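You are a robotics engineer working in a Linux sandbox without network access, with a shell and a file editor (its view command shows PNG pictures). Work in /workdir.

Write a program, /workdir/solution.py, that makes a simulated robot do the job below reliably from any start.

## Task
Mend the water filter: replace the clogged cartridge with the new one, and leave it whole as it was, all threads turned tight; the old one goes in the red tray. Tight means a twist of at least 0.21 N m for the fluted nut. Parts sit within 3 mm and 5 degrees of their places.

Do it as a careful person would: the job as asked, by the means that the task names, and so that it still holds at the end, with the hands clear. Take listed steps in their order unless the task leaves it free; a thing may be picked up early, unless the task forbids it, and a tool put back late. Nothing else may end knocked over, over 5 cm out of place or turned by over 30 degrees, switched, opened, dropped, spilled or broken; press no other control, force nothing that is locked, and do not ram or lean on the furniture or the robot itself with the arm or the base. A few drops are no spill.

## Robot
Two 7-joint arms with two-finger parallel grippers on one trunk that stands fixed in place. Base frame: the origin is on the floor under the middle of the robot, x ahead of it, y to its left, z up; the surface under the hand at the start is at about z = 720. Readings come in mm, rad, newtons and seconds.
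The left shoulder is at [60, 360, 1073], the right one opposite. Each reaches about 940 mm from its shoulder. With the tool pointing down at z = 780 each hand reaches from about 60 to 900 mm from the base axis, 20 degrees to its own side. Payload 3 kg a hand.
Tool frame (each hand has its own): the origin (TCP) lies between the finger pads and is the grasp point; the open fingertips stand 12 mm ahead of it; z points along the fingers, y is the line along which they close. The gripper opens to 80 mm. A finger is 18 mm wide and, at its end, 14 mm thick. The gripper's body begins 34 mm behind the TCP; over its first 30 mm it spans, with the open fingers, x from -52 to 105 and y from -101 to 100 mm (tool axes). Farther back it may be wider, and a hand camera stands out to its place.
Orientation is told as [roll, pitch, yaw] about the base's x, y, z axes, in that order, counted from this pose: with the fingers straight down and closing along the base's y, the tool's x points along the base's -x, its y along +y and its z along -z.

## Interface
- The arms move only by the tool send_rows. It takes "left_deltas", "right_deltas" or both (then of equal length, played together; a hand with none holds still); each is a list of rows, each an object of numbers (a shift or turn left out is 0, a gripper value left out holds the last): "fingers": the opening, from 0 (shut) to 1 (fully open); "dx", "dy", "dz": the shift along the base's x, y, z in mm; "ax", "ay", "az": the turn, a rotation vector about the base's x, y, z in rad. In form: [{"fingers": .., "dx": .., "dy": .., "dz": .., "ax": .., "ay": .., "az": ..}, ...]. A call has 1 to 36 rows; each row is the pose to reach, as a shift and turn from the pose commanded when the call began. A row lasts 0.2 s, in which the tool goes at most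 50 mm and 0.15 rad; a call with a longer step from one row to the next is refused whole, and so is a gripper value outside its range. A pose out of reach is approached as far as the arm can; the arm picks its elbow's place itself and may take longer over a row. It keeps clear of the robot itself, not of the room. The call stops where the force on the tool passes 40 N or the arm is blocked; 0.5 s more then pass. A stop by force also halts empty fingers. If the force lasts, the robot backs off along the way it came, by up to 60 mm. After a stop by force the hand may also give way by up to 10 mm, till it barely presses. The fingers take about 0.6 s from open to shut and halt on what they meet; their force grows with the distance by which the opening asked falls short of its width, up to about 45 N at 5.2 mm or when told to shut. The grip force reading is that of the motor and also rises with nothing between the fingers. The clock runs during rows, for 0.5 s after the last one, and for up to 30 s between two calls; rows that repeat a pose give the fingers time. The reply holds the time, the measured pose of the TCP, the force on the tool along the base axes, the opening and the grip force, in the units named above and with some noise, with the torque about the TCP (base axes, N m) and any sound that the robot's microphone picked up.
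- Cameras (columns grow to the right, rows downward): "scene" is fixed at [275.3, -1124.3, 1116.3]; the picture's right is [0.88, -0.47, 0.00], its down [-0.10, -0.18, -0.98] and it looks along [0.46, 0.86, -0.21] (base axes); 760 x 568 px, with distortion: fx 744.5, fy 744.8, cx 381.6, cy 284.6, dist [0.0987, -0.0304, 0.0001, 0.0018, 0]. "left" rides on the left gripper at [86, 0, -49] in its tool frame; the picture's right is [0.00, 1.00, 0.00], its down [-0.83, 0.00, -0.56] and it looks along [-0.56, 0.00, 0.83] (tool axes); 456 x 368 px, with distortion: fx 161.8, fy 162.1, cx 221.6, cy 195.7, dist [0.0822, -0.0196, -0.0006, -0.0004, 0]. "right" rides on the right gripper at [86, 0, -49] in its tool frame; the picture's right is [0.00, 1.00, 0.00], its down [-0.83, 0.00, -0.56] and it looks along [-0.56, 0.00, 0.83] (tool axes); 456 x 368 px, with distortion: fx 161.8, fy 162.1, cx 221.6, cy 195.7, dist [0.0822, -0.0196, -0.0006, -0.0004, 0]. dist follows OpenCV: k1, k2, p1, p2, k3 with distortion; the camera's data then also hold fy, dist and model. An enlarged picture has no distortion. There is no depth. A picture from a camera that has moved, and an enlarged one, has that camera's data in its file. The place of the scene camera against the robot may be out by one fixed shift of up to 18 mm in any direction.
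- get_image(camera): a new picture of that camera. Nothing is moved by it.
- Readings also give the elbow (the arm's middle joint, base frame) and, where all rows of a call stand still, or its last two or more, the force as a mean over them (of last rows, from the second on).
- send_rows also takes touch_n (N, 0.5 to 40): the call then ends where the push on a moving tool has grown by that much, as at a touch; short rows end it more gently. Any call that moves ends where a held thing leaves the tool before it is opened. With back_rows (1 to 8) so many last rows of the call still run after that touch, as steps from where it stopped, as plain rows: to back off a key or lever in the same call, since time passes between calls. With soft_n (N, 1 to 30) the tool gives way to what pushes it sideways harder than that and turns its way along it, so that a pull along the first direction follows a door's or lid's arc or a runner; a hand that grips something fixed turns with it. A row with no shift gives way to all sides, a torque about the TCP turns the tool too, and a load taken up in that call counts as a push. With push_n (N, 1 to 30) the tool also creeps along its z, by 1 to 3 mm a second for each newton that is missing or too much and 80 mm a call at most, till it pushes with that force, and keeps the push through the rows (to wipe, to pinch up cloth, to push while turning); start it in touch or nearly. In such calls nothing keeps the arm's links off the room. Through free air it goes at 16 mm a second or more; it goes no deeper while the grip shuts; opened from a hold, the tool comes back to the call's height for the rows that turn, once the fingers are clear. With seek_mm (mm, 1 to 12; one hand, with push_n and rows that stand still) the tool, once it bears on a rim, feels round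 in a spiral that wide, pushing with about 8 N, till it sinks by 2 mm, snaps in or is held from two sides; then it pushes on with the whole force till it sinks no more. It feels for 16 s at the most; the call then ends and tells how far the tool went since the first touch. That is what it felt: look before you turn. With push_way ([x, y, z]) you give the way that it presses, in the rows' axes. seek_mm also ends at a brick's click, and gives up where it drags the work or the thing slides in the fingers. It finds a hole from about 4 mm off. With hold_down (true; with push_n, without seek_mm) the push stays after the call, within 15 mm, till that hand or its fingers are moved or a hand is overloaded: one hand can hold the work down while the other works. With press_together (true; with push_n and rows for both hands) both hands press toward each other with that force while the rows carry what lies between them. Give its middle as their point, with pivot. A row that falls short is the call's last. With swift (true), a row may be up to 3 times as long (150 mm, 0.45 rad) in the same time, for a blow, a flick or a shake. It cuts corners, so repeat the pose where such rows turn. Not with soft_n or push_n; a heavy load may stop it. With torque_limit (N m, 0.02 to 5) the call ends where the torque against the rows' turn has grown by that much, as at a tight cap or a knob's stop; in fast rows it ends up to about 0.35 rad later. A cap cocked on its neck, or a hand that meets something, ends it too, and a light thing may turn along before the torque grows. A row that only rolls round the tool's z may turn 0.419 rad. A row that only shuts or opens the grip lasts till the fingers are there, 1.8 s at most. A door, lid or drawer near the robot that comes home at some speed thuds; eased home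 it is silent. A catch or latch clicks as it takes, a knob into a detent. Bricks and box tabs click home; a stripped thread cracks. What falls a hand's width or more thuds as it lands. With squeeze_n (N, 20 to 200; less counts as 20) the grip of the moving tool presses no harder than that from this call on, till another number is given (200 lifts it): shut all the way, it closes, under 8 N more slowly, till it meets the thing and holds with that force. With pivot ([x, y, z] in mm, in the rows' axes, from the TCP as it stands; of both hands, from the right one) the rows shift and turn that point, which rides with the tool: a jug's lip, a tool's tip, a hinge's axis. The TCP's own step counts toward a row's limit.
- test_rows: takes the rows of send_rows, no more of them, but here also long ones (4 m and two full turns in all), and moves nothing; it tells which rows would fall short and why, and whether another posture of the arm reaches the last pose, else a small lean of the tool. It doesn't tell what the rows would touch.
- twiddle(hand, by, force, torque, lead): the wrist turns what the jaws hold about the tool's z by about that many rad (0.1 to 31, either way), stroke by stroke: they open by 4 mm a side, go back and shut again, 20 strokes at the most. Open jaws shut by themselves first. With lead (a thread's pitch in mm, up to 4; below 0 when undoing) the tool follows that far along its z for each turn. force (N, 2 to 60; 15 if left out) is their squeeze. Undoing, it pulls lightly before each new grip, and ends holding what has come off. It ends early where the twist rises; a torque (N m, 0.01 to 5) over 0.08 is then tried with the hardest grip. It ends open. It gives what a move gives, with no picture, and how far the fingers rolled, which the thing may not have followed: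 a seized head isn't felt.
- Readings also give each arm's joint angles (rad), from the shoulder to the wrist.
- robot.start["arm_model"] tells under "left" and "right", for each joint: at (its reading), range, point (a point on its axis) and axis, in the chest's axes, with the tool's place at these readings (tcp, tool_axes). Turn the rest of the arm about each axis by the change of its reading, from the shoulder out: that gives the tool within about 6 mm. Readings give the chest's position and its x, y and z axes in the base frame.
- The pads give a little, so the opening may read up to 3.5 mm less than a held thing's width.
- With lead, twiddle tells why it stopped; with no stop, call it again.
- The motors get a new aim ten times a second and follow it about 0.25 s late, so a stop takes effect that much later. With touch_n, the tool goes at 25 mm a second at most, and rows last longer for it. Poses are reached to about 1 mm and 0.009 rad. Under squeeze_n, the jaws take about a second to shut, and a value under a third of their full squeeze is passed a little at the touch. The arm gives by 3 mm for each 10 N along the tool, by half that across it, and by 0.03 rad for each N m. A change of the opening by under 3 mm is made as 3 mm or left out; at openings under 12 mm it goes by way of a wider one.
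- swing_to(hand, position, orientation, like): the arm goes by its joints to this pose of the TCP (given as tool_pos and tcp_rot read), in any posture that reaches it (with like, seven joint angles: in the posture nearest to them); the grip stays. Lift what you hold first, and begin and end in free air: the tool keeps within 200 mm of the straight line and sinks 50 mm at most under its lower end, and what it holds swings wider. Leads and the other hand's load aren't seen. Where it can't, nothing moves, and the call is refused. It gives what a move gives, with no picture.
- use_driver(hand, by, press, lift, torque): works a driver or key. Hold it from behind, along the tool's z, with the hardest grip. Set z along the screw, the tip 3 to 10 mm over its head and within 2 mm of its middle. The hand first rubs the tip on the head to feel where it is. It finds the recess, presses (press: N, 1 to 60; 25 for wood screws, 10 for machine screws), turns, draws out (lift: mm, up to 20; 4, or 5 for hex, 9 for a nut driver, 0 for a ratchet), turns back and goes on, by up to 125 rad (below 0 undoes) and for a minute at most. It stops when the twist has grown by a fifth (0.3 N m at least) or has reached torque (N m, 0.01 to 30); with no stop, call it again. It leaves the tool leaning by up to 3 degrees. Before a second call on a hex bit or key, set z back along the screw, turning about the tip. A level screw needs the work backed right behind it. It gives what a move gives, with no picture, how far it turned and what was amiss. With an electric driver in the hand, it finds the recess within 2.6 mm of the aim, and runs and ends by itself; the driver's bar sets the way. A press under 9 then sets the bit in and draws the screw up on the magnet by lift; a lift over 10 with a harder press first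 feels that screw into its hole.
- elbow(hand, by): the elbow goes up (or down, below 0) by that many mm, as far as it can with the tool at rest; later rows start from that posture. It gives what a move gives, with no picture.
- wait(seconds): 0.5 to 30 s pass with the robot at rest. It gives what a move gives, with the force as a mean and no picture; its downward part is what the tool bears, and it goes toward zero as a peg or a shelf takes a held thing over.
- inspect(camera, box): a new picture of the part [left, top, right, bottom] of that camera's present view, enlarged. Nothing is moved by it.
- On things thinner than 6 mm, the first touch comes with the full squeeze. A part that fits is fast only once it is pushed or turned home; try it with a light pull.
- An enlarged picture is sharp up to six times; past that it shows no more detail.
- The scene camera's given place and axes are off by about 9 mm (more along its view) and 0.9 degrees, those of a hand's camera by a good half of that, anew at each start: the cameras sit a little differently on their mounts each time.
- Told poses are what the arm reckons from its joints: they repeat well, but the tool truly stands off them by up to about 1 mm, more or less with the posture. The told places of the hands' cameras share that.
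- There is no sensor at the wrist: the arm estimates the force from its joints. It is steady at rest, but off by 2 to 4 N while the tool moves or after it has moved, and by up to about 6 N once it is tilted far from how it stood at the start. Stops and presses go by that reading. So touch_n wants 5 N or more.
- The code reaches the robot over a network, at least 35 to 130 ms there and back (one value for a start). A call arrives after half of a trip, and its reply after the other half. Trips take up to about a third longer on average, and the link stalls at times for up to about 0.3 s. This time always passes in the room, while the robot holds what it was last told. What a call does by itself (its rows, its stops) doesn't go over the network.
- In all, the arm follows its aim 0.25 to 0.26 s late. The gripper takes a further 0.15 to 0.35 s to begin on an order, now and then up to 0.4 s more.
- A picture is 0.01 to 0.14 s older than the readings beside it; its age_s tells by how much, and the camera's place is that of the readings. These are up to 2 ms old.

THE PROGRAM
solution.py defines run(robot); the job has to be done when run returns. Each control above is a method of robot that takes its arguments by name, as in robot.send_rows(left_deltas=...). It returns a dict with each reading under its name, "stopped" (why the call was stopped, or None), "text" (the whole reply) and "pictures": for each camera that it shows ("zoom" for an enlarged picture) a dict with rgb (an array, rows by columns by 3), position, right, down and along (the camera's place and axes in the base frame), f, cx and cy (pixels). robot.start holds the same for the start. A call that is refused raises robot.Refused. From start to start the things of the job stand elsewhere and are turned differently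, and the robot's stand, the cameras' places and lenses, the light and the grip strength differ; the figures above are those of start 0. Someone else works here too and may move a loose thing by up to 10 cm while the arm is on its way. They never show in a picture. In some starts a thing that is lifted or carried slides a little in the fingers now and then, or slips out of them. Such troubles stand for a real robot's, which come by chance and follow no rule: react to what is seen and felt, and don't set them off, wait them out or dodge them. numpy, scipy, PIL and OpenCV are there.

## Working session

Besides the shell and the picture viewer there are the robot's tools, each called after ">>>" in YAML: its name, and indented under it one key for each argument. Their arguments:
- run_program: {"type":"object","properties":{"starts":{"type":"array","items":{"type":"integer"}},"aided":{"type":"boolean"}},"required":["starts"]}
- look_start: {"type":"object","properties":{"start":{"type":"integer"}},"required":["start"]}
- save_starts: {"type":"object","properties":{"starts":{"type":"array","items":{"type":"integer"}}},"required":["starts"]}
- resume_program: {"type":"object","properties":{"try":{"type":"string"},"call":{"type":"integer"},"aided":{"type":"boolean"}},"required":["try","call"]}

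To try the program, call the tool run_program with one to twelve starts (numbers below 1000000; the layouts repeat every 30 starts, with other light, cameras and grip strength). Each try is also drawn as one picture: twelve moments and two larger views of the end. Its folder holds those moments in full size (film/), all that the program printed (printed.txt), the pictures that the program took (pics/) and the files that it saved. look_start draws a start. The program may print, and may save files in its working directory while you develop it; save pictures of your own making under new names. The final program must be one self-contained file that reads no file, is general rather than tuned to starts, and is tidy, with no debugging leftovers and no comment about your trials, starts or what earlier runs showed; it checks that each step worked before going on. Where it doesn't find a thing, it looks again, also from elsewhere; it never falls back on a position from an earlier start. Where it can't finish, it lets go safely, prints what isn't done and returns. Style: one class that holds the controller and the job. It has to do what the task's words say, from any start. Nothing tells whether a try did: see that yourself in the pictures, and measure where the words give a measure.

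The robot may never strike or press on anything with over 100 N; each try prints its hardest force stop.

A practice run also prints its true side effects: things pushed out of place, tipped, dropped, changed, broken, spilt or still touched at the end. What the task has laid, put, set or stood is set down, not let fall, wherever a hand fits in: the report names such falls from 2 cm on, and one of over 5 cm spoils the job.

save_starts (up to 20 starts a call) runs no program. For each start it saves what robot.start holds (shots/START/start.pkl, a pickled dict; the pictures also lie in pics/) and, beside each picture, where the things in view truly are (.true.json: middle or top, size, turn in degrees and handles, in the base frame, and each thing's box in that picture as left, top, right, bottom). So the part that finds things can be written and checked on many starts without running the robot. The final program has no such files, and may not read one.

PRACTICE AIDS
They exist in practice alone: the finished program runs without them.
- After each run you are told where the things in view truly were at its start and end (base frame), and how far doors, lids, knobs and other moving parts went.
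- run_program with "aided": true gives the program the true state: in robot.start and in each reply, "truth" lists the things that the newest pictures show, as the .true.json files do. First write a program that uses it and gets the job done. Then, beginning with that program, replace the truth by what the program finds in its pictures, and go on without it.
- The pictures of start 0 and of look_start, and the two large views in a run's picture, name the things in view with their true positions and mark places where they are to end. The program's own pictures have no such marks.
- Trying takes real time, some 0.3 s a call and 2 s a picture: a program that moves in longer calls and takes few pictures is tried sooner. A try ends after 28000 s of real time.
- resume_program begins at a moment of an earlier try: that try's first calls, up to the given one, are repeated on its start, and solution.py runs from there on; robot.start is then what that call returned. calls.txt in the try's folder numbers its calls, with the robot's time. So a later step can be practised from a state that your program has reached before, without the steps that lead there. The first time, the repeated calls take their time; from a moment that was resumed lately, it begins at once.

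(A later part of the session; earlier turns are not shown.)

```bash
cd /workdir; cat build.sh lg.sh; wc -l dev/*.py; cat dev/vis.py
```

```text
#!/bin/bash
cd /workdir
if [ "$1" = final ]; then cat dev/vis.py dev/job.py > solution.py; else cat dev/vis.py dev/job.py dev/debug.py $2 > solution.py; fi
python -m py_compile solution.py && wc -l solution.py
#!/bin/bash
# lg.sh run pattern nlines
awk -v p="$2" 'index($0,p){f=1} f' runs/$1/log.txt | sed -E 's/ends=\(\([^a-z]*\)\) //g; s/; the commanded pose[^p]*(pose now lies on the row.s line, as far along as the tool got|is now the measured one)?//; s/the force on the tool changed by as much as was asked/TOUCH/; s/stopped in row/row/; s/axis=\[0.00 0.00 1.00\] //g; s/now lies on the row.s line, as far along as the tool got//; s/grip=\{[^}]*\} //; s/taken_axis=.*//' | grep -v "stops so far" | cut -c1-${4:-200} | head -${3:-60}
    54 dev/base.py
    20 dev/basefit.py
    13 dev/bias.py
    24 dev/collect1.py
    27 dev/cons.py
   127 dev/debug.py
    58 dev/dimfit.py
    15 dev/dims.py
    21 dev/e1.py
    41 dev/e2.py
    32 dev/e3.py
    36 dev/e4.py
    31 dev/e5.py
    18 dev/e6.py
    16 dev/fb.py
    44 dev/hook.py
   877 dev/job.py
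   598 dev/job_v1.py
    47 dev/kin.py
    30 dev/nutfit.py
    17 dev/off.py
    14 dev/pk.py
    40 dev/plan_test.py
    25 dev/rect.py
    14 dev/show.py
    15 dev/t1.py
    14 dev/t2.py
    21 dev/t3.py
    26 dev/t4.py
    20 dev/t5.py
   395 dev/vis.py
    86 dev/vis2.py
   342 dev/vis_old.py
   339 dev/vis_v1.py
  3497 total
import contextlib
import itertools
from types import SimpleNamespace

import cv2
import numpy as np
from scipy.ndimage import gaussian_filter1d
from scipy.spatial.transform import Rotation

UP = np.array([0.0, 0.0, 1.0])
TABLE = 720.0

# Each part is a pile of rings about its axis: radius, bottom, top and kind. A "line" is a circle on a face.
SHAPES = {
    "base": [(65.5, 3, 19.4, "solid"), (35.9, 28.2, 35.9, "solid"), (30.8, 36, 36, "line"),
             (4, 28, 162.8, "solid"), (3, 164, 164, "line")],
    "old": [(22.3, 0, 7.35, "solid"), (22, 7.35, 77.65, "solid"), (22.3, 77.65, 85, "solid"),
            (7, 0, 0, "line"), (7, 85, 85, "line")],
    "cap": [(19, 0, 9, "solid"), (12, 9, 14, "solid"), (5.1, 0, 0, "line"), (5.1, 14, 14, "line")],
    "housing": [(29, 0, 100, "clear"), (29, 100, 108, "solid"), (17, 108, 124, "solid"), (5, 124, 124, "line")],
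    "nut": [(9.25, 0, 6, "solid"), (14.8, 6.2, 15.4, "fluted"), (13.76, 17, 17, "line"),
            (5.2, 0, 0, "line"), (5.2, 17, 17, "line"), (4.3, 16.3, 16.3, "line")],
}
SHAPES["new"] = SHAPES["old"]
CARTRIDGES = ("old", "new")
SEATS = {"base": 0, "old": 28, "new": 28, "cap": 113, "housing": 28, "nut": 152}
SPOUT = np.array([(54, 30), (64, 48), (75, 58), (85, 70), (85, 84), (85, 98), (85, 110), (90, 121),
                  (100, 125), (110, 125), (120, 125), (130, 124)], float)
INLET_ANGLE = np.radians(100)
WORK_CENTRE, WORK_HALF = (730, -50), (310, 650)
# The colours that give a part away, the area (mm^2) that they cover, and their place along its axis.
MARKS = {"nut": (["black"], 800, 10), "cap": (["black"], 1200, 6), "housing": (["blue"], 2300, 111),
         "old": (["brown", "blue"], 3000, 45), "new": (["pale", "blue"], 3300, 45)}


def unit(v):
    return v / np.maximum(np.linalg.norm(v, axis=-1, keepdims=True), 1e-9)


def level(heading):
    return np.stack([np.cos(heading), np.sin(heading), 0 * heading], -1)


def turn(vector):
    return Rotation.from_rotvec(vector).as_matrix()


def stack(names):
    return [(r, lo + SEATS[n], hi + SEATS[n], c) for n in names for r, lo, hi, c in SHAPES[n]]


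def project(pic, points):
    local = (points - pic.eye) @ pic.axes.T
    return pic.centre + pic.f * local[..., :2] / np.maximum(local[..., 2:], 1.0)


def sample(image, pixels, blend=cv2.INTER_LINEAR):
    flat = pixels.reshape(-1, 2).astype(np.float32)
    grid = np.resize(flat, (len(flat) // 1024 + 1, 1024, 2))
    values = cv2.remap(image, grid, None, blend, borderMode=cv2.BORDER_REPLICATE)
    return values.reshape((-1,) + image.shape[2:])[:len(flat)].reshape(pixels.shape[:-1] + image.shape[2:])


def hand_boxes(gap):
    """Opposite corners of the pads, the fingers and the palm in the tool frame."""
    boxes = [((-22, -100, -50), (22, 100, -33))]
    for side in (-1, 1):
        for (x0, y0, z0), (x1, y1, z1) in (((-10, -1, -10), (10, 15, 13)), ((-12, 5, -34), (12, 28, -10))):
            boxes.append(((x0, side * (y0 + gap / 2), z0), (x1, side * (y1 + gap / 2), z1)))
    return [np.array(box, float) for box in boxes]


def hidden_by_hand(pic, points):
    start = (points - pic.tcp) @ pic.tool
    ray = (pic.eye - pic.tcp) @ pic.tool - start
    ray[np.abs(ray) < 1e-6] = 1e-6
    hidden = np.zeros(len(points), bool)
    for low, high in pic.boxes:
        a, b = (low - start) / ray, (high - start) / ray
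        enter, leave = np.minimum(a, b).max(1), np.maximum(a, b).min(1)
        hidden |= (enter < leave) & (leave > 0)
    return hidden


def outline(pic, shape, foot, axis):
    """Points on the edges of a shape that the camera sees, the edges' normals, and how exact each edge is."""
    sight = pic.eye - foot
    eye_z = sight @ axis
    near = unit(sight - eye_z * axis + 1e-6)
    eye = np.array([sight @ near, 0, eye_z])
    points, tangents, trust = [], [], []
    for r, lo, hi, kind in shape:
        angle = np.linspace(0, 2 * np.pi, int(14 * r ** 0.6), endpoint=False)
        for z in {lo, hi}:
            points.append(np.c_[r * np.cos(angle), r * np.sin(angle), z + 0 * angle])
            tangents.append(np.c_[-np.sin(angle), np.cos(angle), 0 * angle])
        if hi > lo and eye[0] > r:
            z = np.linspace(lo + 1, hi - 1, int((hi - lo) ** 0.8))
            for side in (-1, 1):
                x = r * r / eye[0]
                points.append(np.c_[x + 0 * z, side * np.sqrt(r * r - x * x) + 0 * z, z])
                tangents.append(np.tile(UP, (len(z), 1)))
        trust += [0.03 if kind == "fluted" else 1.0] * (sum(map(len, points)) - len(trust))
    points, tangents = np.vstack(points), np.vstack(tangents)
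    ray = eye - points
    ray[np.abs(ray[:, 2]) < 1e-6, 2] = 1e-6
    seen = np.ones(len(points), bool)
    closest = -(points[:, :2] * ray[:, :2]).sum(1) / (ray[:, :2] ** 2).sum(1)
    for r, lo, hi, kind in shape:
        if kind not in ("line", "clear"):
            a, b = (lo + 0.02 - points[:, 2]) / ray[:, 2], (hi - 0.02 - points[:, 2]) / ray[:, 2]
            enter, leave = np.maximum(np.minimum(a, b), 0), np.minimum(np.maximum(a, b), 1)
            nearest = points[:, :2] + np.clip(closest, enter, leave)[:, None] * ray[:, :2]
            seen &= (enter >= leave) | (np.linalg.norm(nearest, axis=1) > r - 0.05)
    basis = np.array([near, np.cross(axis, near), axis])
    points, tangents = foot + points @ basis, tangents @ basis
    pixels = project(pic, points)
    seen &= ((pixels > 4) & (pixels < pic.size - 5)).all(1) & ~hidden_by_hand(pic, points)
    points, tangents = points[seen], tangents[seen]
    along = unit(project(pic, points + 0.1 * tangents) - pixels[seen])
    return points, np.c_[-along[:, 1], along[:, 0]], np.array(trust)[seen]


def edge_offsets(pic, points, normals, reach):
    """How far (mm) along each normal the nearest clear edge lies, and how clear it is (0 to 1)."""
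    scale = pic.f / ((points - pic.eye) @ pic.axes[2])
    span = max(reach * np.median(scale), 2.0)
    steps = np.arange(-np.ceil(span) - 3, np.ceil(span) + 3.1, 0.5)
    along = np.c_[normals[:, 1], -normals[:, 0]]
    pixels = (project(pic, points)[:, None, None] + normals[:, None, None] * steps[:, None, None]
              + along[:, None, None] * np.arange(-2, 3)[:, None])
    profile = sample(pic.tone, pixels).mean(2)
    profile /= profile.mean(1, keepdims=True)
    slope = 2 * np.linalg.norm(gaussian_filter1d(profile, 2.0, axis=1, order=1), axis=2)
    peak = np.zeros_like(slope, bool)
    peak[:, 1:-1] = (slope[:, 1:-1] >= slope[:, :-2]) & (slope[:, 1:-1] > slope[:, 2:])
    clarity = slope ** 2 / (slope ** 2 + pic.grain ** 2)
    merit = peak * (np.abs(steps) <= span) * clarity * slope ** 0.3 * np.exp(-(steps / span) ** 2)
    rows, best = np.arange(len(points)), np.clip(merit.argmax(1), 1, len(steps) - 2)
    a, b, c = (slope[rows, best + k] for k in (-1, 0, 1))
    offset = steps[best] + 0.25 * np.clip((a - c) / np.minimum(a - 2 * b + c, -1e-9), -1, 1)
    return offset / scale, clarity[rows, best] * (merit[rows, best] > 0)


def edge_terms(pic, shape, foot, axis, reach):
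    """Edge points, the direction in space that each one measures, its misfit (mm) and weight, and a score."""
    points, normals, trust = outline(pic, shape, foot, axis)
    offsets, clarity = edge_offsets(pic, points, normals, reach)
    local = (points - pic.eye) @ pic.axes.T
    senses = np.c_[normals, -(normals * local[:, :2]).sum(1) / local[:, 2]] @ pic.axes
    score = (clarity * (np.abs(offsets) < 0.4)) @ trust / max(trust.sum(), 100)
    return points, senses, offsets, clarity * trust, score


def robust_step(jacobian, offsets, clarity, width, drift, sigma):
    """Least-squares step that shuns outliers; drift is how far the unknowns are from their prior."""
    step = np.zeros(len(sigma))
    for _ in range(5):
        weight = clarity / (1 + ((offsets - jacobian @ step) / width) ** 2) ** 2 / 0.6 ** 2
        normal = jacobian.T @ (jacobian * weight[:, None]) + np.diag(sigma ** -2.0)
        step = np.linalg.solve(normal, jacobian.T @ (weight * offsets) - drift / sigma ** 2)
    return step


def edge_support(pic, points, normals):
    """Mean edge strength under each set of points."""
    pixels = project(pic, points)
    xx, xy, yy = np.moveaxis(sample(pic.edges, pixels, cv2.INTER_NEAREST), -1, 0)
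    nx, ny = normals.T
    across = nx * nx * xx + 2 * nx * ny * xy + ny * ny * yy
    return (np.maximum(4 * across - 3 * (xx + yy), 0) / (xx + yy + pic.grain ** 2)).mean(-1)


def fit_shape(pic, shape, foot, axis, shift, lean=0.0, hinge=None, pivot=None):
    """Pose of a shape in a close picture. It is sought within shift (x, y, z in mm) of foot,
    and within lean (rad) of axis, turned about the hinge through pivot."""
    shift = np.array(shift, float)
    pivot = foot if pivot is None else pivot
    hinge = np.array([0.0, 1.0, 0.0]) if hinge is None else hinge
    stride = max(1.0, (np.prod(2 * shift + 1) * (1 + lean / 0.012) / 12000) ** (1 / 3))
    grid = np.array(list(itertools.product(*(np.arange(-(s // stride), s // stride + 1) * stride
                                             for s in shift))))
    trials = []
    for angle in np.linspace(-lean, lean, 1 + 2 * int(lean / 0.02)):
        swing = turn(hinge * angle)
        start = pivot + swing @ (foot - pivot)
        points, normals, _ = outline(pic, shape, start, swing @ axis)
        if len(points) < 30:
            continue
        skip = slice(None, None, len(points) // 250 + 1)
        support = edge_support(pic, points[skip] + grid[:, None], normals[skip])
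        trials.append((support.max(), start + grid[support.argmax()], swing @ axis))
    if not trials:
        return SimpleNamespace(foot=foot, axis=axis, score=0.0)
    _, found, way = max(trials, key=lambda t: t[0])
    sigma = np.r_[np.maximum(shift, 0.2), np.full(3, max(lean, 1e-5))]
    for reach in (1.5 * stride, 1.2, 0.8, 0.6, 0.6):
        points, senses, offsets, clarity, score = edge_terms(pic, shape, found, way, reach)
        jacobian = np.c_[senses, np.cross(points - found, senses)]
        step = robust_step(jacobian, offsets, clarity, reach / 2,
                           np.r_[found - foot, np.cross(axis, way)], sigma)
        found, way = found + step[:3], turn(step[3:]) @ way
    return SimpleNamespace(foot=found, axis=way, score=score)


def aim(pic, error):
    """Places a picture's camera, given the error of its mount (shift and turn in its own axes)."""
    pic.eye = pic.told_eye + error[:3] @ pic.told_axes
    pic.axes = turn(error[3:]).T @ pic.told_axes


def make_picture(raw, tcp, tool, boxes, error):
    tone = raw["rgb"].astype(np.float32) + 20
    soft = cv2.GaussianBlur(np.log(tone), (0, 0), 1.3)
    gx, gy = (cv2.Sobel(soft, cv2.CV_32F, *order, scale=1 / 8) for order in ((1, 0), (0, 1)))
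    edges = np.dstack([(gx * gx).sum(2), (gx * gy).sum(2), (gy * gy).sum(2)])
    pic = SimpleNamespace(
        rgb=raw["rgb"], tone=tone, edges=cv2.GaussianBlur(edges, (0, 0), 1.0), grain=0.02,
        f=raw["f"], centre=np.array([raw["cx"], raw["cy"]]), size=np.array(tone.shape[1::-1]),
        told_eye=np.array(raw["position"], float),
        told_axes=np.array([raw["right"], raw["down"], raw["along"]], float),
        tcp=tcp, tool=tool, boxes=boxes)
    aim(pic, error)
    pic.clear = np.full(tone.shape[:2], 255, np.uint8)
    for low, high in boxes:
        corners = tcp + np.array(list(itertools.product(*zip(low, high)))) @ tool.T
        cv2.fillConvexPoly(pic.clear, cv2.convexHull(np.round(project(pic, corners)).astype(np.int32)), 0)
    return pic


def solve_mount(pics, shape, foot):
    """Error of a hand camera's mount, from several views of one upright shape."""
    sigma = np.array([5, 5, 5, 0.01, 0.01, 0.01, 20, 20, 1.0])
    state = np.zeros(9)
    fits = [fit_shape(pic, shape, foot, UP, (25, 25, 12)) for pic in pics]
    terms = [edge_terms(pic, shape, fit.foot, UP, 0.6) for pic, fit in zip(pics, fits)]
    for round_ in range(8):
        rows, misses, weights, scores = [], [], [], []
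        for pic, fit, seen in zip(pics, fits, terms):
            if round_ == 0:
                points, senses, offsets, clarity, score = seen
                offsets, width = offsets + senses @ (fit.foot - foot), 3.0
            else:
                width = max(0.3, 1.2 - 0.2 * round_)
                points, senses, offsets, clarity, score = edge_terms(pic, shape, foot + state[6:], UP, 2 * width)
            rows.append(np.c_[-senses @ pic.axes.T, -np.cross(points - pic.eye, senses) @ pic.axes.T, senses])
            misses.append(offsets)
            weights.append(clarity)
            scores.append(score)
        state += robust_step(np.vstack(rows), np.hstack(misses), np.hstack(weights), width, state, sigma)
        for pic in pics:
            aim(pic, state[:6])
    return state[:6], foot + state[6:], scores


def soft_step(x):
    return 0.5 + 0.5 * np.tanh(x)


def colour_maps(pic):
    """How well each pixel fits each colour, judged against the table's blue in the same picture."""
    if not hasattr(pic, "colours"):
        red, green, blue = np.moveaxis(np.log(cv2.GaussianBlur(pic.rgb.astype(np.float32), (0, 0), 0.6) + 8), 2, 0)
        bluish = (red - blue < -0.25) & (red - blue > -1.0)
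        if bluish.sum() < 500:
            bluish[:] = True
        warmth = red - blue - np.median((red - blue)[bluish])
        light = green - np.median(green[bluish])
        is_red = soft_step((red - green - 0.8) / 0.1)
        grey = soft_step((warmth - 0.28) / 0.08) * soft_step((1.05 - warmth) / 0.12)
        pic.colours = {
            "table": soft_step((0.2 - np.abs(warmth)) / 0.04) * soft_step((light + 0.8) / 0.1),
            "pale": grey * soft_step((light + 0.35) / 0.15),
            "black": soft_step((warmth - 0.15) / 0.1) * soft_step((-0.45 - light) / 0.12) * (1 - is_red),
            "blue": soft_step((-0.15 - warmth) / 0.08),
            "brown": soft_step((warmth - 0.7) / 0.12) * (1 - is_red) * soft_step((0.3 - light) / 0.1),
            "red": is_red}
    return pic.colours


def in_view(pic, points):
    pixels = project(pic, points)
    inside = ((pixels >= 0) & (pixels < pic.size - 1)).all(-1) & ((points - pic.eye) @ pic.axes[2] > 1)
    return inside & (sample(pic.clear, pixels, cv2.INTER_NEAREST) > 0)


def colour_at(pic, colour, points):
    return sample(colour_maps(pic)[colour], project(pic, points))


def colour_share(pic, colour, points):
    """The share of the points in view, in each row of points, that have the colour."""
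    seen = in_view(pic, points)
    return (colour_at(pic, colour, points) * seen).sum(-1) / np.maximum(seen.sum(-1), points.shape[-2] / 2)


def disc_score(pic, feet):
    """For each place, how well the picture shows the near side of the filter's pale disc there."""
    toward = np.arctan2(*(pic.eye - feet).T[1::-1])
    rim = level(toward[:, None] + np.radians(np.arange(-120, 121, 20)))
    return (colour_share(pic, "pale", feet[:, None] + 53 * rim + 23 * UP)
            * colour_share(pic, "table", feet[:, None] + 80 * rim + 5 * UP))


def at_height(pic, pixel, z):
    ray = np.r_[(pixel - pic.centre) / pic.f, 1] @ pic.axes
    return pic.eye + ray * (z - pic.eye[2]) / min(ray[2], -0.05)


def patches(pic, name, balls):
    """Likelihood and middle pixel of each patch that may be the part; the balls hide known things."""
    colours, area, _ = MARKS[name]
    maps, known = colour_maps(pic), np.zeros_like(pic.clear)
    sphere = unit(np.array([v for v in itertools.product((-1, 0, 1), repeat=3) if any(v)], float))
    for *middle, radius in balls[(balls[:, :3] - pic.eye) @ pic.axes[2] > 60]:
        cv2.fillConvexPoly(known, cv2.convexHull(project(pic, middle + (radius + 3) * sphere).astype(np.int32)), 1)
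    mask = (sum(maps[colour] for colour in colours) > 0.5) & (pic.clear > 0) & (known == 0)
    mask = cv2.morphologyEx(mask.astype(np.uint8), cv2.MORPH_CLOSE, np.ones((3, 3)))
    count, labels, stats, middles = cv2.connectedComponentsWithStats(
        cv2.morphologyEx(mask, cv2.MORPH_OPEN, np.ones((3, 3))))
    ground = np.maximum(np.maximum(maps["table"], maps["red"]), 0.7 * known)
    found = []
    for k in range(1, count):
        sight = at_height(pic, middles[k], TABLE + 25) - pic.eye
        scale = sight @ pic.axes[2] / pic.f
        size = stats[k, cv2.CC_STAT_AREA] * scale ** 2 * (unit(sight) @ pic.axes[2])
        if 0.15 < size / area < 4:
            distance = scale * cv2.distanceTransform((labels != k).astype(np.uint8), cv2.DIST_L2, 3)
            around = ground[(distance > 6) & (distance < 24)].mean()
            if around > 0.4:
                found.append((around * np.exp(-np.log(size / area) ** 2 / 1.5), middles[k]))
    return sorted(found, key=lambda patch: -patch[0])


def resting_axes(name):
    """The ways a part can come to rest: its axis, and how far round the vertical that may be off."""
    axes = [(UP, 0.0)] + ([] if name in CARTRIDGES else [(-UP, 0.0)])
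    for slope in (0, np.pi / 4) if name == "nut" else (0,):
        for heading in np.radians(np.arange(-75, 90 if name in CARTRIDGES else 270, 30)):
            axes.append((np.cos(slope) * level(heading) + np.sin(slope) * UP, 0.27))
    return axes


def depth_below(name, axis):
    """How far a part's lowest point lies under its foot."""
    across = np.hypot(*axis[:2])
    return max(r * across - z * axis[2] for r, lo, hi, _ in SHAPES[name] for z in (lo, hi))


def fit_patch(pic, name, pixel, floor):
    """The resting pose of a part that fits best where its patch of colour lies."""
    station, fits = MARKS[name][2], []
    for axis, spread in resting_axes(name):
        anchor = at_height(pic, pixel, floor + depth_below(name, axis) + station * axis[2])
        fit = fit_shape(pic, SHAPES[name], anchor - station * axis, axis, (13, 13, 3), spread, UP, anchor)
        fit.axis = np.r_[np.hypot(*axis[:2]) * unit(fit.axis[:2]), axis[2]]
        fit.score -= 0.08 * max(abs(fit.foot[2] - depth_below(name, axis) - floor) - 2, 0)
        fits.append(fit)
    return max(fits, key=lambda fit: fit.score)


def table_grid(centre, half, step):
    x, y = np.meshgrid(*(c + np.arange(-h, h + 1, step) for c, h in zip(centre, half)), indexing="ij")
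    return np.dstack([x, y, np.full(x.shape, TABLE)])


def find_tray(pic):
    """Middle and heading of the red tray, if the picture shows all of it."""
    grid = table_grid(WORK_CENTRE, WORK_HALF, 3) + 22 * UP
    red = (colour_at(pic, "red", grid) > 0.5) & in_view(pic, grid)
    count, labels = cv2.connectedComponents(cv2.dilate(red.astype(np.uint8), np.ones((7, 7))))
    for k in range(1, count):
        cells = grid[red & (labels == k)][:, :2].astype(np.float32)
        middle, (a, b), angle = cv2.minAreaRect(cells)
        corners = np.c_[cv2.boxPoints((middle, (a + 6, b + 6), angle)), np.full(4, TABLE + 22)]
        if 135 < max(a, b) < 190 and 98 < min(a, b) < 150 and in_view(pic, corners).all():
            return np.r_[middle, TABLE], np.radians(angle + (90 if a < b else 0))
    return None


def spout_points(foot, heading):
    return foot + np.outer(SPOUT[:, 0], level(heading)) + np.outer(SPOUT[:, 1], UP)


def spout_score(pic, foot, heading):
    """How much a thin tube and the inlet stub stand out from the table at this heading."""
    tube = spout_points(foot, heading)[2:]
    pixels = project(pic, tube)
    along = unit(np.gradient(pixels, axis=0))
    across = np.c_[-along[:, 1], along[:, 0]] * pic.f / ((tube - pic.eye) @ pic.axes[2])[:, None]
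    other = 1 - colour_maps(pic)["table"]
    inner = np.max([sample(other, pixels + k * across) for k in (-3, 0, 3)], axis=0)
    outer = np.max([sample(other, pixels + k * across) for k in (-11, 11)], axis=0)
    pale = colour_at(pic, "pale", foot + 11 * UP + 78 * level(heading + INLET_ANGLE + np.array([0, -0.2, 0.2])))
    return (inner * (1 - outer) * in_view(pic, tube)).mean() + 0.3 * pale[0] * (1 - pale[1:].max())
```

```bash
cd /workdir; sed -n 1,470p dev/job.py
```

```text
SIDES = {"left": 1, "right": -1}
FINGERS_DOWN = np.diag([-1.0, 1.0, -1.0])
ROW_TIME = 0.2
ROD_TOP = 164.0
THREAD_START = 159.5
THREAD_PITCH = 1.25
TIGHTENING_TORQUE = 0.45
CRUISE = TABLE + 178
TRAY_FLOOR = 4.0
TRAY_HALF = np.array([72.0, 52.0])
LABELS = {"nut": "fluted nut", "housing": "housing", "cap": "sealing cap",
          "old": "clogged cartridge", "new": "new cartridge"}
STEPS = [("nut", "table"), ("housing", "table"), ("cap", "table"), ("old", "tray"),
         ("new", "rod"), ("cap", "rod"), ("housing", "rod"), ("nut", "rod")]

# Standing, a part is held with the fingertips `tips` over its foot, where it is `width` wide. Lying, it is
# carried at `balance` along its axis, and stood up by its `end` (place and width). The hand's pitches
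# (degrees) are those for the rod, for the table, and for setting the part down after standing it up.
GRIPS = {
    "nut": SimpleNamespace(tips=3, width=30, play=18, balance=11, end=(17, 30), rod=[0], table=[0, 25], stood=[32]),
    "cap": SimpleNamespace(tips=10, width=24, play=8, balance=4.5, end=(15, 38), rod=[0], table=[0], stood=[32]),
    "housing": SimpleNamespace(tips=109.5, width=34, play=18, balance=72, end=(124, 34),
                               rod=[0, 10, 20], table=[0, 10, 20, 30], stood=[32, 45, 55]),
    "old": SimpleNamespace(tips=62, width=44, play=18, balance=42, end=(77, 44),
                           rod=[45, 40], table=[0, 15, 25, 35, 40, 45], stood=[32, 40, 45]),
}
GRIPS["new"] = GRIPS["old"]

# Where both hands look from for an overview: how far ahead, and how far to the left for each.
OVERVIEWS = [(640, (200, -250)), (720, (60, -100)), (560, (380, -450))]
# The hand's offset from the filter (outward, sideways, up), its pitch and its spin (degrees).
CALIBRATION_VIEWS = [((-20, 35, 235), 0, -70), ((-10, 0, 205), 0, 0), ((-20, -30, 235), 0, 80),
                     ((-30, 0, 240), 0, 150), ((-30, 0, 260), 0, 0), ((-45, 30, 230), 40, 0)]
# Boxes in the tool frame: palm, palm's back, cable box, camera and flange.
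HAND_BULK = [((-23, -102, -50), (23, 102, -34)), ((-32, -102, -105), (32, 102, -50)),
             ((-52, -25, -95), (0, 25, -55)), ((30, -22, -100), (114, 22, -58)), ((-55, -55, -260), (55, 55, -105))]
# Balls along the forearm: distance back from the wrist, offset toward the trunk, and radius.
FOREARM = np.array([(0, 0, 58), (0, 78, 56), (60, 92, 42), (120, 80, 44), (180, 45, 56), (240, 0, 62), (310, 0, 62)])


def attitude(heading, pitch, spin):
    """Tool axes (columns) of a hand spun about its fingers, pitched outward and then turned to heading."""
    angles = np.stack(np.broadcast_arrays(spin, -pitch, heading), -1)
    return Rotation.from_euler("zyz", angles).as_matrix() @ FINGERS_DOWN


def from_shoulder(hand, point):
    return point - np.array([60.0, 360.0 * SIDES[hand], 1073.0])


def bearing(hand, point):
    offset = from_shoulder(hand, point)
    return np.arctan2(offset[..., 1], offset[..., 0])


def beside(hand, point, offset):
    """A point shifted outward from the hand's shoulder, to the left of that line, and upward."""
    heading = bearing(hand, point)
    return point + offset[0] * level(heading) + offset[1] * level(heading + np.pi / 2) + offset[2] * UP


def tool_at(hand, tcp, angles):
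    """The fingers always stay in the upright plane through the shoulder, which keeps the arm in it too."""
    return attitude(bearing(hand, tcp), *angles)


def wound(hand, spin):
    """The same spin, counted the way that the last joint can reach it."""
    middle = -SIDES[hand] * np.pi / 4
    return middle + (spin - middle + np.pi) % (2 * np.pi) - np.pi


def arm_posture(hand, tcp, pitch):
    """The wrist's place, the direction up the forearm, and the reach (mm) left outward and inward."""
    upper, fore = 326.6, 392.8
    wrist = beside(hand, tcp, (-207 * np.sin(pitch) - 88 * np.cos(pitch), 0, 207 * np.cos(pitch) - 88 * np.sin(pitch)))
    stretch = np.linalg.norm(from_shoulder(hand, wrist), axis=-1)
    at_wrist = np.arccos(np.clip((fore ** 2 + stretch ** 2 - upper ** 2) / (2 * fore * stretch), -1, 1))
    slope = np.arcsin(from_shoulder(hand, wrist)[..., 2] / stretch) - at_wrist - 0.21
    back = -np.cos(slope)[..., None] * level(bearing(hand, tcp)) - np.sin(slope)[..., None] * UP
    bend = pitch - np.pi / 2 - slope
    return wrist, back, upper + fore - stretch, np.minimum(stretch - 330, 450 * (0.576 - bend))


def hand_bulk(opening):
    return np.sort(np.array(hand_boxes(opening)[1:] + HAND_BULK), axis=1)


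def hand_hang(angles, opening):
    """How far the hand's lowest point lies under the TCP."""
    return -(hand_bulk(opening) * attitude(0.0, *angles)[2]).min(1).sum(1).min()


def arm_room(hand, tcp, angles, opening, balls):
    """For each TCP, the distance (mm) from hand and forearm to the nearest ball (x, y, z, radius)."""
    local = (balls[:, :3] - tcp[:, None]) @ tool_at(hand, tcp, angles)
    gaps = [np.linalg.norm(local - np.clip(local, low, high), axis=2) for low, high in hand_bulk(opening)]
    wrist, back, _, _ = arm_posture(hand, tcp, angles[0])
    inward = level(bearing(hand, tcp) - SIDES[hand] * np.pi / 2)
    gaps += [np.linalg.norm(balls[:, :3] - (wrist + along * back + aside * inward)[:, None], axis=2) - radius - 8
             for along, aside, radius in FOREARM]
    return (np.min(gaps, axis=0) - balls[:, 3]).min(1)


def size_of(name):
    return max(ring[0] for ring in SHAPES[name]), max(ring[2] for ring in SHAPES[name])


def balls_along(points, radius):
    return np.c_[points, np.full(len(points), radius)]


def part_balls(name, foot, axis):
    radius, height = size_of(name)
    inset = min(radius, height) / 2
    return balls_along(foot + np.outer(np.linspace(inset, height - inset, int(height // 25) + 1), axis), radius)


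def foot_offset(name, axis):
    """From the spot on the floor under a resting part's balance point to its foot."""
    return np.r_[-GRIPS[name].balance * axis[:2], depth_below(name, axis)]


def grip_point(name, axis, pitch):
    """The TCP's offset from a resting part's spot, and the part's width there. Here x points outward."""
    grip, diameter = GRIPS[name], 2 * size_of(name)[0]
    if abs(axis[2]) > 0.9:
        tips, width = (grip.tips, grip.width) if axis[2] > 0 else (4, diameter)
        return np.array([-6.5 * np.sin(pitch), 0, tips + 12 * np.cos(pitch) + 9 * abs(np.sin(pitch))]), width
    station, width = grip.end if pitch < 0 else (grip.balance, diameter)
    return foot_offset(name, axis) + station * axis + (3.5 + 12 * max(pitch, 0)) * UP, width


def opening_for(name, width):
    return width + (GRIPS[name].play if width == GRIPS[name].width else 18)


def comfort(margin):
    """The worth of a margin: the first few millimetres count most."""
    return margin + 5 * np.minimum(margin, 10)


class FilterRepair:
    """Takes the water filter apart, swaps its cartridge and builds it up again.

    A step that goes wrong raises RuntimeError; the job then takes stock afresh and tries again.
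    A hand's angles are its pitch (outward from straight down) and its spin about the fingers.
    """

    def __init__(self, robot):
        self.robot = robot
        self.reading = dict(robot.start)
        self.lenses = {hand: self.read_lens(hand) for hand in SIDES}
        self.mount_errors = {hand: np.zeros(6) for hand in SIDES}
        self.grid = table_grid(WORK_CENTRE, WORK_HALF, 5)
        self.bare = self.base = self.spout = self.tray = self.held = self.working = None
        self.stack = ["base", "old", "cap", "housing", "nut"]
        self.parts = {}
        self.placed = {}

    # ---- Moving ----

    def call(self, control, **arguments):
        try:
            reply = getattr(self.robot, control)(**arguments)
        except self.robot.Refused as refusal:
            raise RuntimeError(f"the robot refused a call ({refusal})") from refusal
        self.reading.update(reply)
        return reply

    def pose(self, hand):
        rotation = Rotation.from_euler("xyz", self.reading[f"{hand}_tcp_rot"]).as_matrix()
        return np.array(self.reading[f"{hand}_tool_pos"], float), rotation @ FINGERS_DOWN

    def gap(self, hand):
        return self.reading[f"{hand}_finger_gap"]

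    def angles(self, hand):
        position, tool = self.pose(hand)
        local = turn(-bearing(hand, position) * UP) @ tool
        joints = self.reading[f"{hand}_joint angles"]
        spin, rough = np.arctan2(-local[1, 0], local[1, 1]), SIDES[hand] * (joints[6] + joints[4] * np.cos(joints[5]))
        return np.array([np.arctan2(local[0, 2], -local[2, 2]), spin + 2 * np.pi * round((rough - spin) / (2 * np.pi))])

    def glide(self, hand, goal, angles=None, speed=150, opening=None, **limits):
        """Moves in a straight line. Returns why the move was stopped, or None."""
        (start, tool), first = self.pose(hand), self.angles(hand)
        swing = np.zeros(2) if angles is None else angles - first
        askew = Rotation.from_matrix(tool @ tool_at(hand, start, first).T).as_rotvec()
        sweep = np.linalg.norm(swing) + abs(bearing(hand, goal) - bearing(hand, start)) + np.linalg.norm(askew)
        count = int(max(np.linalg.norm(goal - start) / (speed * ROW_TIME), sweep / 0.13)) + 1
        for batch in np.array_split(np.arange(1, count + 1) / count, int(max(count / 35, sweep / 2.6)) + 1):
            position, tool = self.pose(hand)
            rows = []
            for share in [*batch, batch[-1]]:
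                tcp = start + share * (goal - start)
                turned = tool if angles is None else turn((1 - share) * askew) @ tool_at(hand, tcp, first + share * swing)
                step = np.r_[tcp - position, Rotation.from_matrix(turned @ tool.T).as_rotvec()]
                rows.append(dict(zip(("dx", "dy", "dz", "ax", "ay", "az"), step.tolist())))
            if opening is not None:
                rows[0]["fingers"] = opening / 80
            stopped = self.call("send_rows", **{f"{hand}_deltas": rows}, **limits)["stopped"]
            if stopped:
                return stopped
        return None

    def move(self, hand, goal, angles=None, speed=150, opening=None, within=5.0):
        """A move through free air, corrected until the hand is there."""
        for _ in range(3):
            stopped = self.glide(hand, goal, angles, speed, opening)
            if stopped or "leant on" in self.reading["text"]:
                raise RuntimeError(f"a move of the {hand} hand failed ({stopped or 'the arm met something'})")
            miss = np.linalg.norm(self.pose(hand)[0] - goal)
            if miss < within:
                break
        if miss > max(within, 3.0):
            raise RuntimeError(f"the {hand} hand fell short of its goal")

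    def feel_down(self, hand, goal, beyond, speed=15):
        """Lowers the hand to goal, or a little beyond, until it touches. Returns its height over goal."""
        for force in (6, 10):
            stopped = self.glide(hand, goal - beyond * UP, speed=speed, touch_n=force)
            height = self.pose(hand)[0][2] - goal[2]
            if height < 2 or "left the tool" in (stopped or ""):
                break
        return height

    def set_fingers(self, hand, opening, **limits):
        self.call("send_rows", **{f"{hand}_deltas": [{"fingers": opening / 80}] * 2}, **limits)

    def carries(self, hand):
        return self.held is not None and self.held.grip.hand == hand

    def cruise_height(self, hand, angles):
        """Height at which the hand and its load pass over everything."""
        hang = hand_hang(angles, 80)
        if self.carries(hand):
            tool = attitude(0.0, *angles)
            hang = max(hang, depth_below(self.held.name, tool @ self.held.axis) - tool[2] @ self.held.foot)
        return CRUISE + hang

    def pulled_in(self, hand, goal, angles):
        """The goal, drawn toward the shoulder as far as the arm's length requires."""
        while arm_posture(hand, goal, angles[0])[2] < 5 and np.hypot(*from_shoulder(hand, goal)[:2]) > 400:
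            goal = beside(hand, goal, (-2, 0, 0))
        return goal

    def rise(self, hand, height, speed=80):
        position = self.pose(hand)[0]
        if position[2] < height - 1:
            self.move(hand, self.pulled_in(hand, np.r_[position[:2], height], self.angles(hand)), speed=speed)

    def travel(self, hand, goal, angles, opening=None):
        """Up, across and down, with the other hand out of the way."""
        if self.working not in (None, hand):
            self.park(self.working)
        self.working = hand
        goal, now = self.pulled_in(hand, goal, angles), self.angles(hand)
        if np.linalg.norm((goal - self.pose(hand)[0])[:2]) > 10 or np.abs(now - angles).max() > 0.1:
            height = max(self.cruise_height(hand, now), self.cruise_height(hand, angles))
            self.rise(hand, height)
            self.move(hand, self.pulled_in(hand, np.r_[goal[:2], max(goal[2], height)], angles), angles, opening=opening)
            if goal[2] > height:
                return
        self.move(hand, goal, angles, speed=100, opening=opening)

    def park(self, hand):
        """Draws a hand back, high over its own side. A load keeps its attitude."""
        self.working = hand
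        pitch = self.angles(hand)[0] if self.carries(hand) else 0.0
        self.travel(hand, np.array([520.0 + 100 * max(pitch, 0), 400.0 * SIDES[hand], 1080.0]), np.array([pitch, 0.0]))
        self.working = None

    # ---- Looking ----

    def read_lens(self, hand):
        """A hand camera's data, with its told place in the tool frame."""
        raw = self.call("get_image", camera=hand)["pictures"][hand]
        tcp, tool = self.pose(hand)
        return SimpleNamespace(
            eye=(raw["position"] - tcp) @ tool, axes=np.array([raw["right"], raw["down"], raw["along"]]) @ tool,
            f=raw["f"], centre=np.array([raw["cx"], raw["cy"]]), bend=raw.get("dist", [0, 0])[:2],
            size=np.array(raw["rgb"].shape[1::-1]))

    def frame(self, hand, tcp, tool, middle, radius):
        """The box round a ball in the camera's view, or None if its middle is out of view."""
        lens = self.lenses[hand]
        local = lens.axes @ ((middle - tcp) @ tool - lens.eye) - self.mount_errors[hand][:3]
        if local[2] < 0.45 * np.linalg.norm(local):
            return None
        slope = local[:2] / local[2]
        square = slope @ slope
        pixel = lens.centre + lens.f * slope * (1 + lens.bend[0] * square + lens.bend[1] * square ** 2)
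        if (pixel < 5).any() or (pixel > lens.size - 5).any():
            return None
        half = np.minimum(lens.size / lens.size[1] * max(30, lens.f * radius / local[2]), lens.size / 2)
        pixel = np.clip(pixel, half, lens.size - half)
        return [int(round(v)) for v in np.r_[pixel - half, pixel + half]]

    def look(self, hand, middle=None, radius=None, mask_load=True):
        """An undistorted picture of a ball, or of the camera's whole view."""
        box = [0, 0, *self.lenses[hand].size.tolist()]
        if middle is not None:
            box = self.frame(hand, *self.pose(hand), middle, radius) or box
        raw = self.call("inspect", camera=hand, box=box)["pictures"]["zoom"]
        boxes = hand_boxes(self.gap(hand))
        if self.carries(hand) and mask_load:
            radius, height = size_of(self.held.name)
            ends = self.held.foot + np.outer([0, height], self.held.axis)
            spread = radius * np.sqrt(np.maximum(1 - self.held.axis ** 2, 0)) + 1
            boxes.append((ends.min(0) - spread, ends.max(0) + spread))
        return make_picture(raw, *self.pose(hand), boxes, self.mount_errors[hand])

    def overview(self, view):
        """Pictures from high up by the free hands. They show where the table is bare and where the tray is."""
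        ahead, pics = view[0], []
        for hand, aside in zip(SIDES, view[1]):
            if not self.carries(hand):
                self.travel(hand, np.array([ahead, aside, 1060.0]), np.zeros(2), opening=80)
                pics.append(self.look(hand))
        seen = np.array([in_view(pic, self.grid) for pic in pics])
        bare = (seen & np.array([colour_at(pic, "table", self.grid) > 0.5 for pic in pics])).any(0)
        self.bare = bare if self.bare is None else np.where(seen.any(0), bare, self.bare)
        trays = [(np.linalg.norm(tray[0] - pic.eye), tray) for pic in pics for tray in [find_tray(pic)] if tray]
        if trays:
            self.tray = min(trays, key=lambda entry: entry[0])[1]
        return pics

    def nearer_hand(self, point):
        free = [hand for hand in SIDES if not self.carries(hand)]
        return min(free, key=lambda hand: np.linalg.norm(from_shoulder(hand, point)))

    def find_base(self):
        """Finds the filter's foot and the heading of its spout."""
        feet = self.grid.reshape(-1, 3)
        for view in OVERVIEWS:
            scores = np.max([disc_score(pic, feet) for pic in self.overview(view)], axis=0)
            scores[feet[:, 0] > 930] = 0
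            for _ in range(3):
                foot = feet[scores.argmax()]
                scores[np.linalg.norm(feet - foot, axis=1) < 60] = 0
                hand = self.nearer_hand(foot)
                self.travel(hand, beside(hand, foot, (-20, 0, 290)), np.zeros(2), opening=80)
                pic = self.look(hand, foot + 95 * UP, 95)
                fit = fit_shape(pic, stack(self.stack), foot, UP, (25, 25, 12), 0.015)
                if fit.score > 0.4:
                    self.base = np.r_[fit.foot[:2], TABLE]
                    pic = self.look(hand, fit.foot + 60 * UP, 170)
                    self.spout = max(np.radians(np.arange(-180, 180, 2)), key=lambda a: spout_score(pic, fit.foot, a))
                    return
        raise RuntimeError("the filter was not found")

    def calibrate(self, hand):
        """Finds the error of a hand's camera, and the filter's exact place, from views all round it."""
        pics, middle = [], self.base + 130 * UP
        for offset, pitch, spin in CALIBRATION_VIEWS:
            angles = np.radians([pitch, -SIDES[hand] * spin])
            goal = self.pulled_in(hand, beside(hand, self.base, offset), angles)
            if self.frame(hand, goal, tool_at(hand, goal, angles), middle, 66):
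                self.travel(hand, goal, angles, opening=80)
                pics.append(self.look(hand, middle, 66))
        error, foot, scores = solve_mount(pics, stack(self.stack), self.base)
        if np.median(scores) < 0.5:
            raise RuntimeError(f"the {hand} camera could not be calibrated")
        self.mount_errors[hand], self.base = error, np.r_[foot[:2], TABLE]

    def sight_base(self, hand):
        """The filter's foot, from where the hand is."""
        pic = self.look(hand, self.base + 85 * UP, 95)
        fit = fit_shape(pic, stack(self.stack), self.base, UP, (8, 8, 1))
        if fit.score < 0.38:
            raise RuntimeError("the filter is not as it was left")
        self.base = np.r_[fit.foot[:2], TABLE]
        return fit.foot

    def view_rod(self, hand, angles):
        self.travel(hand, beside(hand, self.base, (-55 * np.sin(angles[0]), 0, ROD_TOP + 50)), angles, opening=80)
        return self.sight_base(hand)

    def sight_on_rod(self, hand, name, low, high):
        """A part's foot on the rod, between two heights over the filter's foot; None if it isn't there."""
        radius, height = size_of(name)
        foot, play = self.base + (low + high) / 2 * UP, (high - low) / 2
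        pic = self.look(hand, foot + height / 2 * UP, np.hypot(radius, 0.6 * (height / 2 + play)) + 6)
        fit = fit_shape(pic, SHAPES[name], foot, UP, (3, 3, play))
        return fit.foot if fit.score > 0.5 else None

    def over_tray(self, point, inset=0):
        middle, heading = self.tray
        return (np.abs(level(heading + np.array([0, np.pi / 2])) @ (point - middle)) < TRAY_HALF - inset).all()

    def floor_at(self, point):
        """The height of what a part rests on at a point: the filter's disc, the tray or the table."""
        if np.hypot(*(point - self.base)[:2]) < 62:
            return TABLE + SEATS["old"]
        return TABLE + TRAY_FLOOR * self.over_tray(point)

    def top_of(self, name, part):
        return part.spot[2] + depth_below(name, part.axis) + depth_below(name, -part.axis)

    def note(self, name, foot, axis):
        self.parts[name] = SimpleNamespace(spot=foot - foot_offset(name, axis), axis=axis)

    def sight_part(self, hand, name, angles):
        """Takes a close look at a loose part and corrects its place. Forgets the part if it is gone."""
        part, (radius, height) = self.parts[name], size_of(name)
        above = self.top_of(name, part) + hand_hang(angles, 80) + 25
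        self.travel(hand, np.r_[part.spot[:2], above], angles, opening=80)
        foot = part.spot + foot_offset(name, part.axis)
        middle = foot + height / 2 * part.axis
        pic = self.look(hand, middle, np.hypot(radius, height / 2) + 12)
        lying = abs(part.axis[2]) < 0.9
        fit = fit_shape(pic, SHAPES[name], foot, part.axis, (8, 8, 2), 0.1 * lying, UP, middle)
        if fit.score < 0.55 or abs(fit.foot[2] - foot[2]) > 4:
            del self.parts[name]
            raise RuntimeError(f"the {LABELS[name]} is not where it was")
        self.note(name, fit.foot, np.r_[np.hypot(*part.axis[:2]) * unit(fit.axis[:2]), part.axis[2]])

    def identify(self, name, point):
        """Looks from near by at a patch of the part's colours, and notes the part if it is that."""
        hand = self.nearer_hand(point)
        self.travel(hand, np.r_[beside(hand, point, (-15, 0, 0))[:2], CRUISE + 15], np.zeros(2), opening=80)
        wide = self.look(hand, point, 130)
        near = [pixel for _, pixel in patches(wide, name, self.known_balls(name))
                if np.linalg.norm(at_height(wide, pixel, point[2]) - point) < 110]
        for pixel in near[:2]:
            middle = at_height(wide, pixel, TABLE + size_of(name)[1] / 2)
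            pic = self.look(hand, middle, 0.75 * size_of(name)[1] + 25)
            fit = fit_patch(pic, name, project(pic, middle), self.floor_at(middle))
            if fit.score > 0.58:
                self.note(name, fit.foot, fit.axis)
                return True
        return False

    def search(self, name):
        """Finds a part whose place is not known: on the rod if it may have fallen there, else on the table."""
        if len(self.stack) == {"cap": 2, "housing": 3, "nut": 4}.get(name, 1):
            hand = self.nearer_hand(self.base)
            self.travel(hand, beside(hand, self.base, (-40, 0, ROD_TOP + 135)), np.zeros(2), opening=80)
            if self.sight_on_rod(hand, name, SEATS[name] - 3, ROD_TOP) is not None:
                self.stack.append(name)
                return
        tried = []
        for view in OVERVIEWS:
            leads = [(likelihood, at_height(pic, pixel, TABLE + 25)) for pic in self.overview(view)
                     for likelihood, pixel in patches(pic, name, self.known_balls(name))]
            for _, point in sorted(leads, key=lambda lead: -lead[0])[:4]:
                if np.linalg.norm(point - self.base) < 700 and all(np.linalg.norm(point - old) > 15 for old in tried):
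                    tried.append(point)
                    if self.identify(name, point):
                        return
        raise RuntimeError(f"the {LABELS[name]} was not found")

    def gauge_load(self, angles):
        """Measures how the part sits in the fingers. Returns the angles that make up for its lean."""
        held, hand = self.held, self.held.grip.hand
        radius, height = size_of(held.name)
        tcp, tool = self.pose(hand)
        foot, axis = tcp + tool @ held.foot, tool @ held.axis
        pic = self.look(hand, foot + height / 2 * axis, np.hypot(radius, height / 2) + 8, mask_load=False)
        for shift, lean in (((3, 3, 4), 0.06), ((5, 5, 12), 0.4)):
            fit = fit_shape(pic, SHAPES[held.name], foot, axis, shift, lean, pic.tool[:, 1], pic.tcp)
            if fit.score > 0.55:
                held.foot, held.axis = (fit.foot - pic.tcp) @ pic.tool, fit.axis @ pic.tool
                break
        lean = np.arctan2(np.cross(held.taken_axis, held.axis)[1], held.taken_axis @ held.axis)
        return angles + [lean * np.cos(angles[1]), 0]
```

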